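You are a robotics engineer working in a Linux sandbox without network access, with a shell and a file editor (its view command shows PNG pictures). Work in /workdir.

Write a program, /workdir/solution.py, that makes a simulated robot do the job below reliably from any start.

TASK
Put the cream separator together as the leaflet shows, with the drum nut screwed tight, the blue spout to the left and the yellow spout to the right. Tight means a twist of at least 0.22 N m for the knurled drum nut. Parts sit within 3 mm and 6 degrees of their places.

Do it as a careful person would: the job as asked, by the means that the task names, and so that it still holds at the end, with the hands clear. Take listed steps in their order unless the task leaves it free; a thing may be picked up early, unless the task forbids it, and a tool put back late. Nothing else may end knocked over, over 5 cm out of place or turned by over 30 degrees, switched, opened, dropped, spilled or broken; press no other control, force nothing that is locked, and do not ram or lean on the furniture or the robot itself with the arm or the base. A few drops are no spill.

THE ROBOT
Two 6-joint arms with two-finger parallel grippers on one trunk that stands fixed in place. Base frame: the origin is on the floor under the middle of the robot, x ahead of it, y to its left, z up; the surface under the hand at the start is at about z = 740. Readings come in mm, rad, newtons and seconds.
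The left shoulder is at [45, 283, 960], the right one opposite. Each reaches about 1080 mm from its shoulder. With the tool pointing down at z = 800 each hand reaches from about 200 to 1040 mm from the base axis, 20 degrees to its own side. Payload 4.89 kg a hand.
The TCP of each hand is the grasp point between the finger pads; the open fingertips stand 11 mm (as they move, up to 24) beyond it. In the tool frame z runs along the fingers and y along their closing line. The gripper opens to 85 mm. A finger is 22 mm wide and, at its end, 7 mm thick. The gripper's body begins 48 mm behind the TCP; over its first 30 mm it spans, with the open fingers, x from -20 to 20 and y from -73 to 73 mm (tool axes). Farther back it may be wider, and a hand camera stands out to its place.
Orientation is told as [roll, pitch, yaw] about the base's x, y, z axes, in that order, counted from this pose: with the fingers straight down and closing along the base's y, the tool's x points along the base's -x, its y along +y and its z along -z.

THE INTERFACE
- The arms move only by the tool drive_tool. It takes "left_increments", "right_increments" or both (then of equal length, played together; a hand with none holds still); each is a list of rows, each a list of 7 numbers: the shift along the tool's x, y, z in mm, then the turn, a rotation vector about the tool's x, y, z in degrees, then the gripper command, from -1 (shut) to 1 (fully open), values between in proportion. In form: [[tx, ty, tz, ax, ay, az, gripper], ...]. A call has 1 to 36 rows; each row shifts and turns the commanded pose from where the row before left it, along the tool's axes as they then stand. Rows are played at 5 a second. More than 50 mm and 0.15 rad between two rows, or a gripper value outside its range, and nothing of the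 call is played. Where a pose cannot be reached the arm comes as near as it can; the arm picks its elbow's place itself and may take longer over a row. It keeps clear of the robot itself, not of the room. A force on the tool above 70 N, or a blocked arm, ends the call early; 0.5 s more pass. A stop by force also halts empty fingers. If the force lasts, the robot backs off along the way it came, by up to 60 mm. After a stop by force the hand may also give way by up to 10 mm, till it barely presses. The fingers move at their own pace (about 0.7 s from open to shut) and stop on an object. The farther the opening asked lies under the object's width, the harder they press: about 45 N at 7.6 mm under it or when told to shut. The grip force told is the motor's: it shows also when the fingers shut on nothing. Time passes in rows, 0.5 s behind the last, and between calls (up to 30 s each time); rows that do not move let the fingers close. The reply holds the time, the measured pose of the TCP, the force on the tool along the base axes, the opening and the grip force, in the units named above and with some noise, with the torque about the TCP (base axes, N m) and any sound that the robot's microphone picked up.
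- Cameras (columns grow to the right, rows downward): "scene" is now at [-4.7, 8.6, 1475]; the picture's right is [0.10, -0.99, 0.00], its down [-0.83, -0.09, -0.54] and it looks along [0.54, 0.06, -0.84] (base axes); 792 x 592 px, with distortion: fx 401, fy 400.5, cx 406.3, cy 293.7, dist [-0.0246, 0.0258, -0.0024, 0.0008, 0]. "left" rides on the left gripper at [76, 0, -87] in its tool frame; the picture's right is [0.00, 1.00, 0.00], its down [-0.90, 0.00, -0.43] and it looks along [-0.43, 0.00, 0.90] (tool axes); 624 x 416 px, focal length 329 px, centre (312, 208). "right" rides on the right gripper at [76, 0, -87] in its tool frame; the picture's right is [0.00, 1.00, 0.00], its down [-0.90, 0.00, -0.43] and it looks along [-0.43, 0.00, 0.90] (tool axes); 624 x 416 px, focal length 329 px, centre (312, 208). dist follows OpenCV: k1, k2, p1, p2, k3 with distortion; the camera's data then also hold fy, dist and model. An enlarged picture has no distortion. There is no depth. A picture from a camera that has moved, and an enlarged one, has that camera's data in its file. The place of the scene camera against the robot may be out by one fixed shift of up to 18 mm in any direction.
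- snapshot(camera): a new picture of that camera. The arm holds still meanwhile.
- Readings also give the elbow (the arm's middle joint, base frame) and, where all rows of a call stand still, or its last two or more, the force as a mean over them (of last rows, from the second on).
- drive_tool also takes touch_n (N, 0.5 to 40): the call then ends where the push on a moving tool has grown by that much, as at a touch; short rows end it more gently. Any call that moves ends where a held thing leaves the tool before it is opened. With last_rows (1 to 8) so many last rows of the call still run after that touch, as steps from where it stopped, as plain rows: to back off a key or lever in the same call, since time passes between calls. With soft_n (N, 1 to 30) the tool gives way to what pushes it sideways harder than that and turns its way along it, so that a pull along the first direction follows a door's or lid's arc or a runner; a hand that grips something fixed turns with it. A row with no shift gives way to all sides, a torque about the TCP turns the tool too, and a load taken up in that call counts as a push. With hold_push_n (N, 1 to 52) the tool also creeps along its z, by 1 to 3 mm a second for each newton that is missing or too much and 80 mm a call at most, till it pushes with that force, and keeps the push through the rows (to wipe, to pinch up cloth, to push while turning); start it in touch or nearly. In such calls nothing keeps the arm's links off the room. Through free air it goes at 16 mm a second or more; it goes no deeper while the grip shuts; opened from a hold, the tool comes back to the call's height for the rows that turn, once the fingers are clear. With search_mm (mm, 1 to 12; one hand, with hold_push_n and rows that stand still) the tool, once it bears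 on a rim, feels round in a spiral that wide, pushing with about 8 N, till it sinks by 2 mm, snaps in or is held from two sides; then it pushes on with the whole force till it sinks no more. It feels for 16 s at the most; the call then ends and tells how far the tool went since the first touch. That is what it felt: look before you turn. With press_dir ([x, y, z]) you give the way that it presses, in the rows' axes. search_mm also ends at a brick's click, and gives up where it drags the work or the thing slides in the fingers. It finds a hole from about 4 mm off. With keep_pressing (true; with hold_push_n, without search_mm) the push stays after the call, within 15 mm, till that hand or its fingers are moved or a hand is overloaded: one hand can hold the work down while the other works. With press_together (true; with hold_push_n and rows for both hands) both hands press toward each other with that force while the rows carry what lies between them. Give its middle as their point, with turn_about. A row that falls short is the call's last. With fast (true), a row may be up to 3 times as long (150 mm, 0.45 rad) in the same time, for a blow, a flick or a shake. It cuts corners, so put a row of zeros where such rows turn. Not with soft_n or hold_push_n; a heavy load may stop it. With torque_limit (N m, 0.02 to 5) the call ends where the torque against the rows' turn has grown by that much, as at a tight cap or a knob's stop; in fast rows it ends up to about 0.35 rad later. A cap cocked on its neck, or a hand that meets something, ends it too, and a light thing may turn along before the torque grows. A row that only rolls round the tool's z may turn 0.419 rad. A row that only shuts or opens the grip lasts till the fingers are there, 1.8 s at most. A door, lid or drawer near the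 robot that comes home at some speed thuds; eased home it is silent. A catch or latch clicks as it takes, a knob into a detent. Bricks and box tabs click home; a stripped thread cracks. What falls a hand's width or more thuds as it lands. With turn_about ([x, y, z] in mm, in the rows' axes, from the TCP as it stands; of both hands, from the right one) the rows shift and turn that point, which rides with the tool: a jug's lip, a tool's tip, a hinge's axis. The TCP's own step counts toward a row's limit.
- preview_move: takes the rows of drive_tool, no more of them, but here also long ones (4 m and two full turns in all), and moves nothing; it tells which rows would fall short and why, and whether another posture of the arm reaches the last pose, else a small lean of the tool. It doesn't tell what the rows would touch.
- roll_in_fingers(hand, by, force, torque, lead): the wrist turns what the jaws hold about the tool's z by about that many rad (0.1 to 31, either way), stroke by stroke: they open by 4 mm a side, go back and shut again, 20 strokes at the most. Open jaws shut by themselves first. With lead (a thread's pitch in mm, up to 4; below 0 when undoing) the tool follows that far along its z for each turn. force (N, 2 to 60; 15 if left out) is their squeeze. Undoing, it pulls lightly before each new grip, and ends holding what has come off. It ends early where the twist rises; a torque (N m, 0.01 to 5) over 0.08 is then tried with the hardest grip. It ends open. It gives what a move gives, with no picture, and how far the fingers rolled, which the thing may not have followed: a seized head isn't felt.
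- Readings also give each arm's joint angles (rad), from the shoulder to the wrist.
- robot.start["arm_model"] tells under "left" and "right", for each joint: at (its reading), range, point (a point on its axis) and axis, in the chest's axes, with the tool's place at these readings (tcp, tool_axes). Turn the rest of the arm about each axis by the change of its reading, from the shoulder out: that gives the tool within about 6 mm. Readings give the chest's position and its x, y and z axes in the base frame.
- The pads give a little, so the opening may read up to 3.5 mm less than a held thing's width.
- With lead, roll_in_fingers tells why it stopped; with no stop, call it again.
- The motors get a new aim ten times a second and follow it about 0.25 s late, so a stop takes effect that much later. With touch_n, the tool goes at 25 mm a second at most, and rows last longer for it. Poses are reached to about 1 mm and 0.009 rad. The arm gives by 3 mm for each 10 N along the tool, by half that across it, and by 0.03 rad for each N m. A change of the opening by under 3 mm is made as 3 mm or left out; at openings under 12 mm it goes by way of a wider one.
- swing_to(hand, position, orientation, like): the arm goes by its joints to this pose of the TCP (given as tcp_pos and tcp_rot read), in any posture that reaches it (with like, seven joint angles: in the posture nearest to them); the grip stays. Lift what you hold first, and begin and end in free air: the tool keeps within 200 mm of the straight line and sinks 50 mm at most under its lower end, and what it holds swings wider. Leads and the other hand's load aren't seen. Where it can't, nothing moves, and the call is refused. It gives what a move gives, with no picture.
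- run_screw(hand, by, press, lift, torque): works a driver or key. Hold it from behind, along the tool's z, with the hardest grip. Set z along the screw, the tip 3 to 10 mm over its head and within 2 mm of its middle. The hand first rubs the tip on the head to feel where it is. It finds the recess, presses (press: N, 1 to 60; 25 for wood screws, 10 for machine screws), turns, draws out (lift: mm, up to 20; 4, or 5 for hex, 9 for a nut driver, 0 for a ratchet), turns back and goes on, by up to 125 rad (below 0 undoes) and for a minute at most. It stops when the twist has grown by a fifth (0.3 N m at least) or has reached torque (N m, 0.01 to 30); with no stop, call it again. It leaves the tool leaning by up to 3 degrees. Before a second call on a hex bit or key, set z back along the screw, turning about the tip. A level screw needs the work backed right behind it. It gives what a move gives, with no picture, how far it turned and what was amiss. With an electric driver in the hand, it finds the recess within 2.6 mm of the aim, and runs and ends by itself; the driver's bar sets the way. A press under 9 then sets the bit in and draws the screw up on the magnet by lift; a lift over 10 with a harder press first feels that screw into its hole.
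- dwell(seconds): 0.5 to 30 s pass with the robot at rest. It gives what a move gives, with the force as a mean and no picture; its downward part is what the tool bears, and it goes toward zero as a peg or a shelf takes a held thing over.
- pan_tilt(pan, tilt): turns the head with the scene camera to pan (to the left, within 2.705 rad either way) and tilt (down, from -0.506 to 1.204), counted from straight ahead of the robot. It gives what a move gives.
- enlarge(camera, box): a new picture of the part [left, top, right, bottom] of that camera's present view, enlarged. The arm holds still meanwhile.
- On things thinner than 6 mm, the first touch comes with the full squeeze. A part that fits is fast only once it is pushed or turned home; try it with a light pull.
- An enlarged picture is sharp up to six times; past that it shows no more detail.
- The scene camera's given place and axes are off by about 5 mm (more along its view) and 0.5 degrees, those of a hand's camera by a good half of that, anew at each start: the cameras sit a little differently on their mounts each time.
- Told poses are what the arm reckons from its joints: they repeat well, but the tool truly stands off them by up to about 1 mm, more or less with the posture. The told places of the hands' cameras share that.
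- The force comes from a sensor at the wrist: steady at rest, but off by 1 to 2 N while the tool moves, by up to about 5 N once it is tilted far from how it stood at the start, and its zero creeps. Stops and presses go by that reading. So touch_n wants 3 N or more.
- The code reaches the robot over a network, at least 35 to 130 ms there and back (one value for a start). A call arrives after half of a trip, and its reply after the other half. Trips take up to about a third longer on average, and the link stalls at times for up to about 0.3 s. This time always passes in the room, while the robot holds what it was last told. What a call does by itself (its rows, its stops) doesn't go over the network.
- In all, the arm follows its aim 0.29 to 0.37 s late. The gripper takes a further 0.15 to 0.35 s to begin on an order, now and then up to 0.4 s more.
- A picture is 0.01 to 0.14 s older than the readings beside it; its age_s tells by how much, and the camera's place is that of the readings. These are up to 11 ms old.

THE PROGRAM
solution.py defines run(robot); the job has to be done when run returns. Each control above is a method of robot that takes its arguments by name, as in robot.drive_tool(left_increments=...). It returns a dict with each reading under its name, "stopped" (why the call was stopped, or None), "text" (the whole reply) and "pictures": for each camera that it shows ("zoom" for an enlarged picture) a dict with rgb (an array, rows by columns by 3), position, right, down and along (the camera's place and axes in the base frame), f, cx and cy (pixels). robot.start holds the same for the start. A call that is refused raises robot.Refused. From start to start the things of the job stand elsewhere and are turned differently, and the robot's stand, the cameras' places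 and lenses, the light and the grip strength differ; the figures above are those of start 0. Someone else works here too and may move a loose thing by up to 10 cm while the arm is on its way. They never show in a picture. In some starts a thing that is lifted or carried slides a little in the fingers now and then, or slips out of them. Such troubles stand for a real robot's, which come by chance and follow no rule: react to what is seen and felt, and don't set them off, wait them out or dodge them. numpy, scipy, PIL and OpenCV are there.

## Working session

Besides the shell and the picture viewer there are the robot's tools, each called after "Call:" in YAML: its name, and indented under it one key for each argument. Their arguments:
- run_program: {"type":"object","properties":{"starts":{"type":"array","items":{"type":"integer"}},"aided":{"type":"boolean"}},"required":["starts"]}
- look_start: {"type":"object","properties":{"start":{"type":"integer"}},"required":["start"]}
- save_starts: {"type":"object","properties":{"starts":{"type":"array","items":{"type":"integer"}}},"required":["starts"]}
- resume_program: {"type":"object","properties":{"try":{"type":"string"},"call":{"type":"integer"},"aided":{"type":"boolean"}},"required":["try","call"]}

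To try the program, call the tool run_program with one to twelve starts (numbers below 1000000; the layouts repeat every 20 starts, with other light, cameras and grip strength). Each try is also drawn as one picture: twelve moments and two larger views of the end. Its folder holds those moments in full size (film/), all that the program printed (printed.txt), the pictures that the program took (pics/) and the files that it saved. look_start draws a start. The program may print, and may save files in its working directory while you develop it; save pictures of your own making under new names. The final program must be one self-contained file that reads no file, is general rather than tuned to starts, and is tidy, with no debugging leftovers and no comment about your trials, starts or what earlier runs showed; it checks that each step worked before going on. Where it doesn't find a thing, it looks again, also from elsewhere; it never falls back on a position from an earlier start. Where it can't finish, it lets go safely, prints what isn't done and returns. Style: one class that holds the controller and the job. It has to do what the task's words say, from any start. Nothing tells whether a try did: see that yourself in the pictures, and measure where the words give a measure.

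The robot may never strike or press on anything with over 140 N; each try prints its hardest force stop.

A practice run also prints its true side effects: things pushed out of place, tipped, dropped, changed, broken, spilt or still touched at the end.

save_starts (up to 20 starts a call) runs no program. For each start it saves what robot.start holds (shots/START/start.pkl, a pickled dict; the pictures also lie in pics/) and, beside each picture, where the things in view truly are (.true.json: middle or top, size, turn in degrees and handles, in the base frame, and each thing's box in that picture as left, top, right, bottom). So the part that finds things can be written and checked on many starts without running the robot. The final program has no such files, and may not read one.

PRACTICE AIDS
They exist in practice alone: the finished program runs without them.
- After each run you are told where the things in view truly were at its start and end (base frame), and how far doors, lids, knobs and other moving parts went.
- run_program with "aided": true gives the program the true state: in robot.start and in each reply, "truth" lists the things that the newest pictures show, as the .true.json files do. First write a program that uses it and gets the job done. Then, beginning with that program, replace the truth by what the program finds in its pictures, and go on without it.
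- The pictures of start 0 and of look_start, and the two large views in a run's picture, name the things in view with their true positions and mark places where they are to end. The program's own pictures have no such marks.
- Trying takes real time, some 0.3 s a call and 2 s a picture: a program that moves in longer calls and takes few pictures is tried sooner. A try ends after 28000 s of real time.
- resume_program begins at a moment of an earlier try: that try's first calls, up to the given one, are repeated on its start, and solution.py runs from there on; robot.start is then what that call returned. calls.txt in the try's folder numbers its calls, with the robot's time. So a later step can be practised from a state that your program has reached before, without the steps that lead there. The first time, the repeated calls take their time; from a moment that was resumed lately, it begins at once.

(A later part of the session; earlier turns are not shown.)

View /workdir/runs/001_start0/leaf.png

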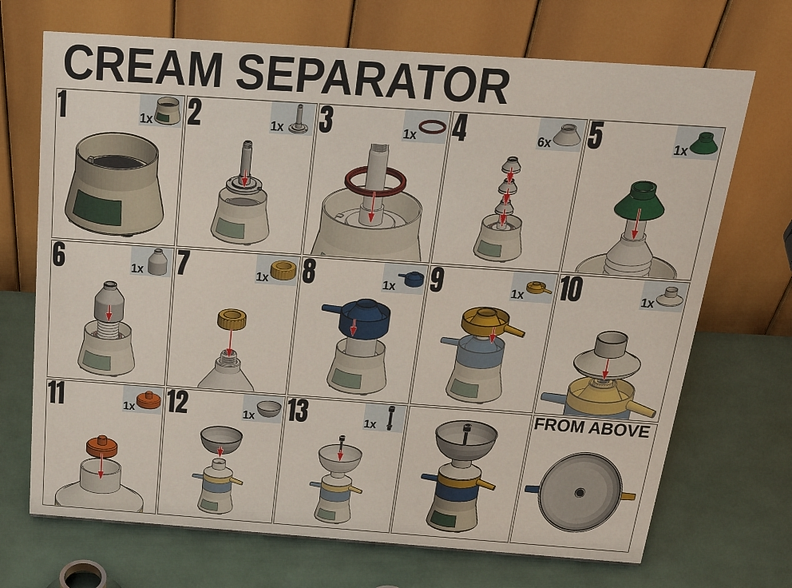

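View /workdir/runs/001_start0/l1.png

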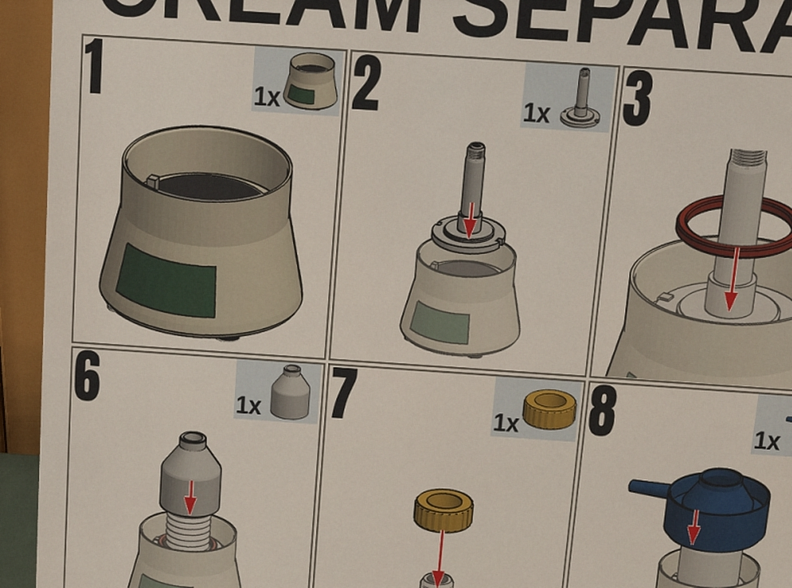

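View /workdir/runs/001_start0/l2.png

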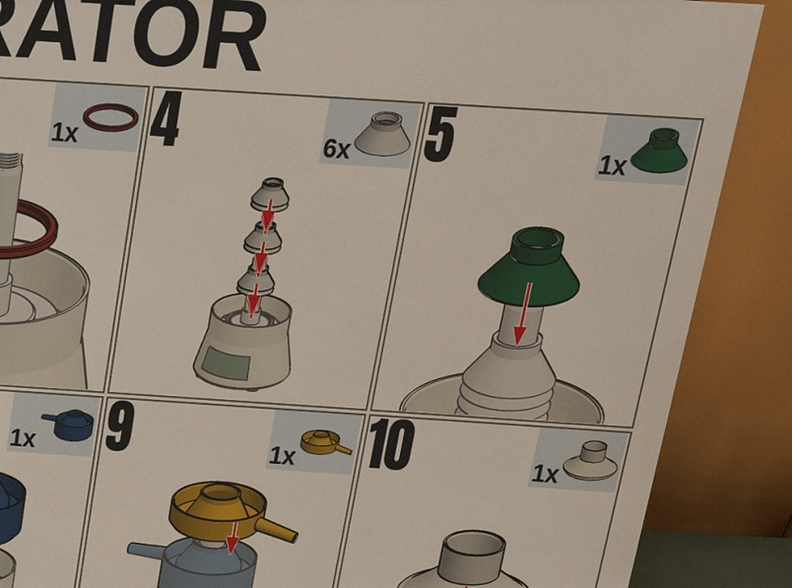

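View /workdir/runs/001_start0/l3.png

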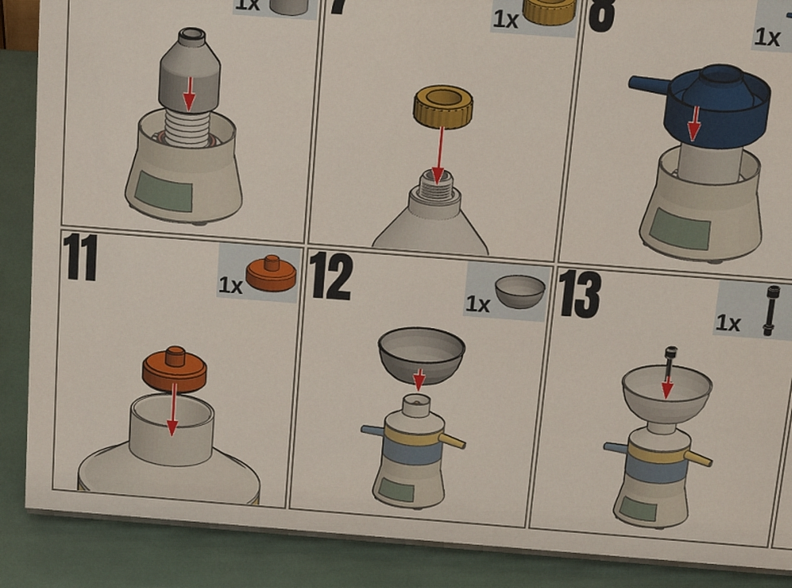

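View /workdir/runs/001_start0/l4.png

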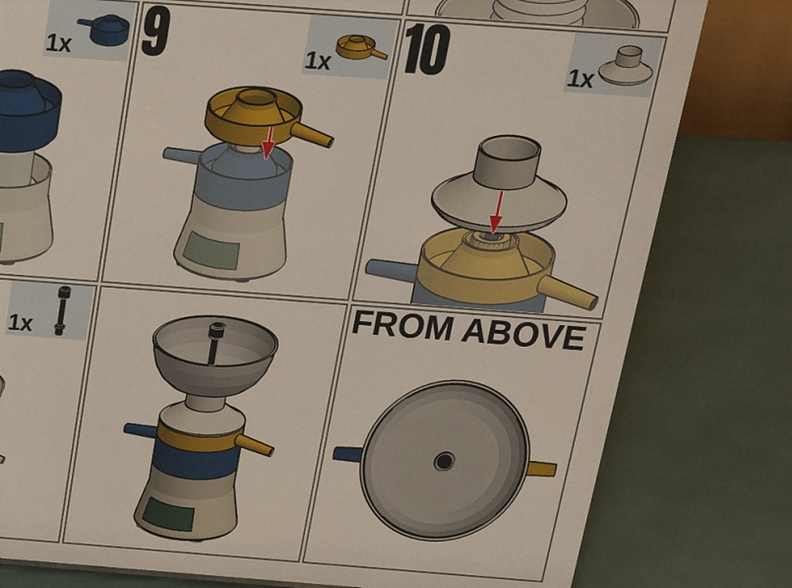

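View /workdir/runs/001_start0/film.png

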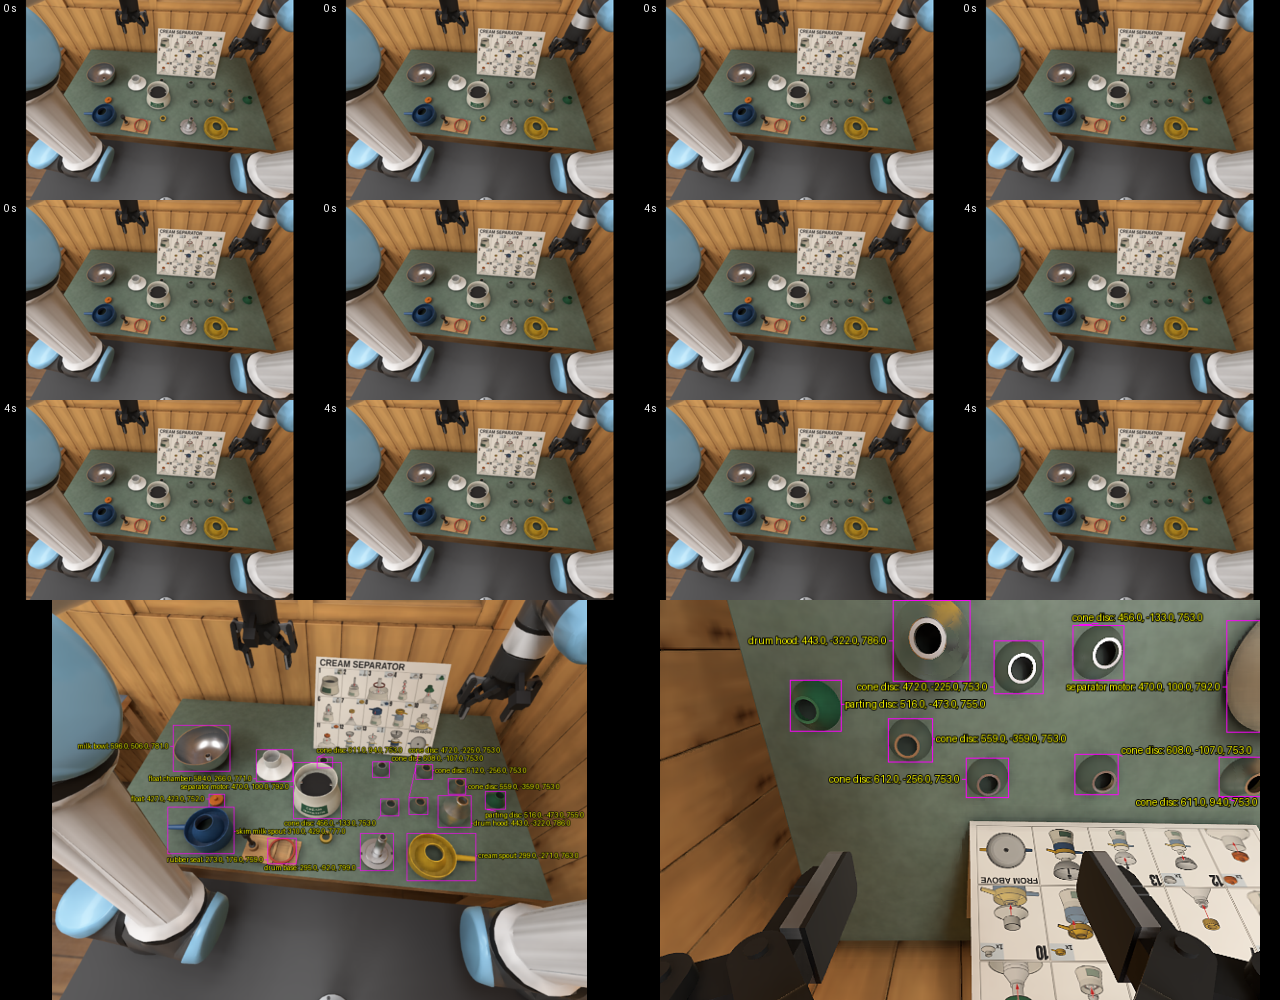

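```bash
cd /workdir; python3 -c "
from PIL import Image
ims=[Image.open(f'runs/001_start0/{n}.png') for n in 'abcdef']
W=Image.new('RGB',(792*2,588*3))
for i,m in enumerate(ims): W.paste(m,((i%2)*792,(i//2)*588))
W.save('t.png')
for k in range(2):
  W=Image.new('RGB',(660*3,400*4))
  for j in range(10):
    i=k*10+j
    m=Image.open(f'shots/{i}/pics/000_scene.png').crop((100,60,760,460))
    W.paste(m,((j%3)*660,(j//3)*400))
  W.save(f't{k}.png')
"
python3 - <<'E'
import json,pickle
for i in range(20):
    s=pickle.load(open(f'/workdir/shots/{i}/start.pkl','rb'))
    t=json.load(open(f'/workdir/shots/{i}/pics/000_scene.true.json'))['things']
    print(i,s['left_tcp_pos'],s['right_tcp_pos'],s['head pan, tilt'],s['chest position'],s['chest axes'][0],s['pictures']['scene']['position'])
    print('   ',[(x['name'][:9],[int(v) for v in x['centre'][:2]],int(x['yaw'])) for x in t], t[0]['foot_top_z'])
E
```

```text
0 [620.9, 224.0, 1104.9] [527.7, -291.5, 1061.7] [0.105, 0.995] [-0.1, -0.1, 960.1] [1.0, 0.0, 0.0] [  -4.7    8.6 1475. ]
    [('separator', [470, 100], -90), ('drum base', [295, -92], -84), ('rubber se', [273, 176], -95), ('cone disc', [456, -133], -81), ('cone disc', [608, -107], 73), ('cone disc', [472, -225], -77), ('cone disc', [559, -359], -50), ('cone disc', [611, 94], 35), ('cone disc', [612, -256], 150), ('parting d', [516, -473], -49), ('drum hood', [443, -322], -89), ('skim milk', [310, 429], 93), ('cream spo', [299, -271], -87), ('float cha', [584, 266], -5), ('float', [427, 423], -173), ('milk bowl', [596, 506], 113)] [740.0, 844.0]
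1 [658.2, 349.9, 1062.6] [521.5, -204.5, 1115.9] [0.075, 0.96] [-0.1, -0.1, 959.9] [1.0, 0.0004, 0.0] [  -1.8    6.4 1478. ]
    [('separator', [470, 100], -90), ('drum base', [318, -71], 28), ('rubber se', [274, 165], -94), ('cone disc', [471, -67], -161), ('cone disc', [611, 146], 12), ('cone disc', [453, -165], -75), ('cone disc', [591, -80], 178), ('cone disc', [603, 50], 124), ('cone disc', [583, -220], -7), ('parting d', [583, -372], 113), ('drum hood', [438, -356], -91), ('skim milk', [418, 470], 93), ('cream spo', [308, -305], -85), ('float cha', [499, 293], -89), ('float', [389, 220], -96), ('milk bowl', [725, 329], -157)] [740.0, 844.0]
2 [538.6, 154.0, 1093.2] [665.7, -292.3, 1093.2] [0.106, 1.007] [0.1, -0.0, 959.8] [1.0, 0.0004, 0.0] [  -5.7    8.6 1474.1]
    [('separator', [557, 90], 177), ('drum base', [340, -84], -91), ('rubber se', [301, 125], -92), ('cone disc', [451, -63], -83), ('cone disc', [447, -149], -78), ('cone disc', [452, -239], -84), ('cone disc', [561, -52], -90), ('cone disc', [597, -136], -89), ('cone disc', [549, -226], -91), ('parting d', [588, -325], -100), ('drum hood', [421, -418], -78), ('skim milk', [329, 410], 94), ('cream spo', [321, -247], -88), ('float cha', [538, 306], -107), ('float', [397, 156], -44), ('milk bowl', [520, 528], 9)] [740.0, 844.0]
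3 [533.2, 173.0, 1080.8] [516.7, -325.0, 1009.7] [0.07, 1.023] [0.0, 0.0, 960.0] [1.0, 0.0004, 0.0] [  -6.7    5.5 1472.8]
    [('separator', [504, 102], -179), ('drum base', [338, -59], 39), ('rubber se', [295, 183], -93), ('cone disc', [456, -74], -110), ('cone disc', [461, -169], 90), ('cone disc', [450, -274], -152), ('cone disc', [589, -28], -90), ('cone disc', [545, -108], -78), ('cone disc', [583, -224], -79), ('parting d', [561, -416], 109), ('drum hood', [392, -455], -75), ('skim milk', [309, 440], 96), ('cream spo', [321, -270], -89), ('float cha', [578, 286], -82), ('float', [450, 282], -1), ('milk bowl', [514, 525], -161)] [740.0, 844.0]
4 [552.8, 228.8, 1064.3] [599.9, -253.5, 1017.5] [0.173, 0.949] [0.1, 0.1, 960.1] [1.0, 0.0, 0.0] [  -2.    14.7 1478.8]
    [('separator', [565, 153], -91), ('drum base', [390, -16], -93), ('rubber se', [388, 208], -84), ('cone disc', [704, 70], 121), ('cone disc', [532, -10], 118), ('cone disc', [562, -117], -179), ('cone disc', [744, 182], 67), ('cone disc', [643, -42], 4), ('cone disc', [675, -152], -14), ('parting d', [658, -314], -88), ('drum hood', [556, -310], -162), ('skim milk', [407, 511], 89), ('cream spo', [393, -201], -92), ('float cha', [603, 369], -89), ('float', [493, 286], -106), ('milk bowl', [642, 593], -9)] [740.0, 844.0]
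5 [650.7, 379.8, 1052.6] [569.7, -220.8, 1034.7] [0.201, 0.948] [0.1, 0.0, 959.9] [1.0, 0.0, 0.0] [  -2.3   17.  1479. ]
    [('separator', [520, 150], -90), ('drum base', [368, -38], -90), ('rubber se', [332, 220], -95), ('cone disc', [471, 5], -85), ('cone disc', [550, -17], -95), ('cone disc', [501, -164], -87), ('cone disc', [669, 109], -98), ('cone disc', [664, 8], -98), ('cone disc', [622, -120], -25), ('parting d', [436, -373], 139), ('drum hood', [607, -349], -91), ('skim milk', [373, 514], 82), ('cream spo', [383, -204], -92), ('float cha', [533, 371], -89), ('float', [691, 214], -46), ('milk bowl', [625, 568], 91)] [740.0, 844.0]
6 [560.5, 283.0, 1053.9] [615.5, -256.6, 1042.6] [0.084, 1.011] [-0.1, 0.0, 960.4] [1.0, 0.0, 0.0] [  -5.8    6.8 1473.8]
    [('separator', [470, 100], -90), ('drum base', [355, -53], 0), ('rubber se', [278, 161], -97), ('cone disc', [628, 96], 61), ('cone disc', [423, -159], -145), ('cone disc', [538, -267], 101), ('cone disc', [619, -18], 103), ('cone disc', [615, -115], 109), ('cone disc', [494, -63], 92), ('parting d', [547, -388], 43), ('drum hood', [389, -464], -17), ('skim milk', [301, 458], 89), ('cream spo', [298, -222], -90), ('float cha', [545, 300], -66), ('float', [402, 278], -111), ('milk bowl', [532, 533], -139)] [740.0, 844.0]
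7 [555.1, 75.5, 1036.6] [546.5, -423.0, 1061.8] [0.133, 0.995] [0.1, 0.1, 959.9] [1.0, 0.0, 0.0] [  -5.    10.8 1475.1]
    [('separator', [455, 76], -100), ('drum base', [284, -147], -97), ('rubber se', [297, 71], -94), ('cone disc', [602, 21], -152), ('cone disc', [427, -184], 150), ('cone disc', [458, -318], -86), ('cone disc', [561, -91], -87), ('cone disc', [543, -189], 73), ('cone disc', [609, -304], -172), ('parting d', [489, -483], 43), ('drum hood', [416, -79], -98), ('skim milk', [316, 403], 92), ('cream spo', [324, -343], -89), ('float cha', [678, 206], -67), ('float', [517, 241], 20), ('milk bowl', [580, 540], -35)] [740.0, 844.0]
8 [552.7, 92.5, 1084.6] [548.8, -355.6, 1031.6] [-0.094, 0.956] [0.0, 0.1, 959.8] [1.0, 0.0, 0.0] [  -1.7   -8.  1478.2]
    [('separator', [509, -9], 88), ('drum base', [341, -187], 88), ('rubber se', [341, 99], -87), ('cone disc', [499, -161], -68), ('cone disc', [694, -69], -121), ('cone disc', [618, -540], 111), ('cone disc', [607, -136], -86), ('cone disc', [511, -430], 173), ('cone disc', [619, -347], -113), ('parting d', [625, -225], -66), ('drum hood', [471, -282], -151), ('skim milk', [426, 377], -67), ('cream spo', [377, -457], -104), ('float cha', [522, 162], -97), ('float', [643, 214], 0), ('milk bowl', [687, 368], 90)] [740.0, 844.0]
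9 [504.5, 244.2, 1080.5] [537.2, -159.8, 1064.7] [0.159, 0.991] [0.2, 0.1, 960.1] [1.0, 0.0, 0.0] [  -5.    12.9 1475.4]
    [('separator', [459, 159], -92), ('drum base', [293, -54], -87), ('rubber se', [296, 220], -86), ('cone disc', [438, 17], -112), ('cone disc', [464, -94], -99), ('cone disc', [471, -196], -86), ('cone disc', [545, 0], -77), ('cone disc', [619, -97], -91), ('cone disc', [577, -248], -100), ('parting d', [611, -369], 87), ('drum hood', [460, -372], 139), ('skim milk', [354, 482], 115), ('cream spo', [311, -236], -91), ('float cha', [549, 338], 101), ('float', [608, 137], -22), ('milk bowl', [604, 539], 87)] [740.0, 844.0]
10 [524.1, 199.1, 1031.7] [529.4, -324.6, 1058.4] [0.042, 0.911] [-0.0, 0.0, 959.9] [1.0, 0.0, 0.0] [   2.1    3.7 1482.2]
    [('separator', [565, 43], -175), ('drum base', [454, -136], -172), ('rubber se', [386, 139], -83), ('cone disc', [576, -102], -97), ('cone disc', [586, -199], 167), ('cone disc', [572, -290], -62), ('cone disc', [707, 42], 133), ('cone disc', [724, -56], 161), ('cone disc', [718, -170], -174), ('parting d', [599, -493], -82), ('drum hood', [678, -392], -8), ('skim milk', [458, 426], 86), ('cream spo', [403, -317], -96), ('float cha', [727, 233], -127), ('float', [543, 203], -87), ('milk bowl', [691, 479], 131)] [740.0, 844.0]
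11 [563.8, 222.4, 1078.5] [506.8, -239.4, 1068.0] [0.243, 1.009] [0.1, 0.1, 960.0] [1.0, 0.0, 0.0] [  -7.8   19.4 1474. ]
    [('separator', [452, 115], 175), ('drum base', [336, -54], -93), ('rubber se', [293, 132], -88), ('cone disc', [486, -23], -82), ('cone disc', [458, -102], 96), ('cone disc', [455, -180], -90), ('cone disc', [608, 79], -141), ('cone disc', [588, -54], -153), ('cone disc', [624, -166], -85), ('parting d', [548, -308], 36), ('drum hood', [445, -267], -86), ('skim milk', [409, 531], 105), ('cream spo', [306, -220], -96), ('float cha', [489, 291], -92), ('float', [366, 315], -91), ('milk bowl', [630, 526], -160)] [740.0, 844.0]
12 [646.3, 277.4, 1113.3] [665.4, -299.1, 1063.5] [0.222, 0.934] [-0.0, 0.1, 960.1] [1.0, 0.0004, 0.0] [  -1.7   19.  1480.2]
    [('separator', [566, 143], -93), ('drum base', [470, -42], -3), ('rubber se', [379, 218], -96), ('cone disc', [635, -8], 81), ('cone disc', [608, -93], -2), ('cone disc', [524, -153], -79), ('cone disc', [748, 240], 171), ('cone disc', [699, -135], -109), ('cone disc', [691, -239], 137), ('parting d', [782, -370], -38), ('drum hood', [564, -273], -88), ('skim milk', [465, 523], 78), ('cream spo', [402, -231], -86), ('float cha', [585, 325], -90), ('float', [480, 272], 88), ('milk bowl', [669, 530], 170)] [740.0, 844.0]
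13 [649.9, 381.4, 1117.4] [554.3, -216.3, 1112.8] [0.223, 1.023] [0.0, 0.1, 960.1] [1.0, 0.0, 0.0] [  -8.4   17.6 1472.9]
    [('separator', [453, 145], -92), ('drum base', [284, -30], -85), ('rubber se', [305, 223], -92), ('cone disc', [395, -11], -100), ('cone disc', [609, -64], 88), ('cone disc', [435, -205], -123), ('cone disc', [640, 199], -167), ('cone disc', [600, -152], -19), ('cone disc', [476, 14], 84), ('parting d', [602, -336], -40), ('drum hood', [435, -358], -70), ('skim milk', [309, 450], 93), ('cream spo', [301, -246], -89), ('float cha', [483, 321], -73), ('float', [621, 378], -94), ('milk bowl', [550, 612], -47)] [740.0, 844.0]
14 [544.5, 131.4, 1116.0] [594.9, -416.6, 1107.4] [0.084, 0.909] [-0.1, -0.1, 959.9] [1.0, 0.0, 0.0] [   1.9    7.4 1482.3]
    [('separator', [567, 42], -89), ('drum base', [458, -117], -92), ('rubber se', [422, 92], -92), ('cone disc', [567, -95], -92), ('cone disc', [567, -189], -99), ('cone disc', [540, -296], -75), ('cone disc', [713, 76], 103), ('cone disc', [717, -174], 111), ('cone disc', [698, -297], -107), ('parting d', [718, -407], 129), ('drum hood', [557, -420], 108), ('skim milk', [414, 391], 93), ('cream spo', [398, -321], -88), ('float cha', [599, 239], -82), ('float', [756, 221], -159), ('milk bowl', [680, 458], -173)] [740.0, 844.0]
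15 [546.6, 125.4, 1057.5] [540.0, -382.2, 1054.7] [0.091, 1.018] [0.1, -0.1, 959.9] [1.0, 0.0004, 0.0] [  -6.5    7.3 1473.2]
    [('separator', [470, 100], -90), ('drum base', [304, -73], 31), ('rubber se', [291, 169], -104), ('cone disc', [478, -48], -129), ('cone disc', [461, -153], -86), ('cone disc', [467, -235], -89), ('cone disc', [655, 67], 169), ('cone disc', [607, -51], 180), ('cone disc', [407, -453], -98), ('parting d', [596, -177], -33), ('drum hood', [449, -320], -92), ('skim milk', [291, 451], -100), ('cream spo', [307, -292], -85), ('float cha', [569, 288], 177), ('float', [404, 230], 106), ('milk bowl', [541, 512], -70)] [740.0, 844.0]
16 [595.7, 124.4, 1048.1] [587.6, -324.5, 1106.8] [0.11, 0.909] [-0.0, -0.1, 960.1] [1.0, 0.0004, 0.0] [   1.6    9.7 1482.3]
    [('separator', [556, 89], -77), ('drum base', [382, 29], -176), ('rubber se', [384, 153], -91), ('cone disc', [607, -123], 0), ('cone disc', [734, -309], -178), ('cone disc', [550, -207], -96), ('cone disc', [712, 140], -139), ('cone disc', [704, -65], -45), ('cone disc', [718, -201], -102), ('parting d', [532, -314], 164), ('drum hood', [650, -409], -90), ('skim milk', [410, 351], -4), ('cream spo', [408, -273], -94), ('float cha', [585, 275], -90), ('float', [698, 235], -11), ('milk bowl', [739, 539], 41)] [740.0, 844.0]
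17 [669.6, 195.2, 1040.6] [528.3, -188.2, 1013.5] [0.169, 0.976] [0.0, -0.0, 960.1] [1.0, 0.0, 0.0] [  -3.9   14.1 1476.7]
    [('separator', [525, 153], -91), ('drum base', [426, -37], -63), ('rubber se', [343, 156], -94), ('cone disc', [609, -105], -80), ('cone disc', [626, -212], -32), ('cone disc', [579, -363], 88), ('cone disc', [557, 6], -52), ('cone disc', [698, 187], -12), ('cone disc', [486, -190], 97), ('parting d', [464, -380], -5), ('drum hood', [492, -280], -90), ('skim milk', [421, 424], 175), ('cream spo', [358, -227], -85), ('float cha', [628, 323], -93), ('float', [481, 305], -164), ('milk bowl', [643, 526], -10)] [740.0, 844.0]
18 [511.8, 228.6, 1105.5] [649.6, -192.6, 1065.7] [0.211, 0.897] [0.0, -0.1, 960.0] [1.0, 0.0, 0.0] [1.2000e+00 1.8700e+01 1.4835e+03]
    [('separator', [546, 147], -91), ('drum base', [434, -30], -95), ('rubber se', [392, 228], -98), ('cone disc', [600, 1], -66), ('cone disc', [580, -96], -89), ('cone disc', [567, -178], -96), ('cone disc', [720, 175], 1), ('cone disc', [695, -101], 179), ('cone disc', [659, -179], -89), ('parting d', [664, -307], 121), ('drum hood', [542, -280], -90), ('skim milk', [421, 518], -101), ('cream spo', [414, -255], -95), ('float cha', [585, 325], -90), ('float', [487, 275], -90), ('milk bowl', [761, 490], 87)] [740.0, 844.0]
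19 [579.4, 250.3, 1051.9] [619.4, -239.8, 1114.1] [0.246, 1.014] [0.1, 0.1, 960.1] [1.0, 0.0, 0.0] [  -8.3   19.6 1473.5]
    [('separator', [470, 150], -90), ('drum base', [300, -34], 93), ('rubber se', [279, 159], -96), ('cone disc', [645, 190], 170), ('cone disc', [481, -143], 162), ('cone disc', [458, -17], -161), ('cone disc', [599, -44], -6), ('cone disc', [587, -146], -173), ('cone disc', [575, -239], 55), ('parting d', [529, -393], -15), ('drum hood', [465, -246], -113), ('skim milk', [308, 526], -77), ('cream spo', [329, -265], -86), ('float cha', [502, 360], -96), ('float', [656, 328], 0), ('milk bowl', [549, 563], 169)] [740.0, 844.0]
```

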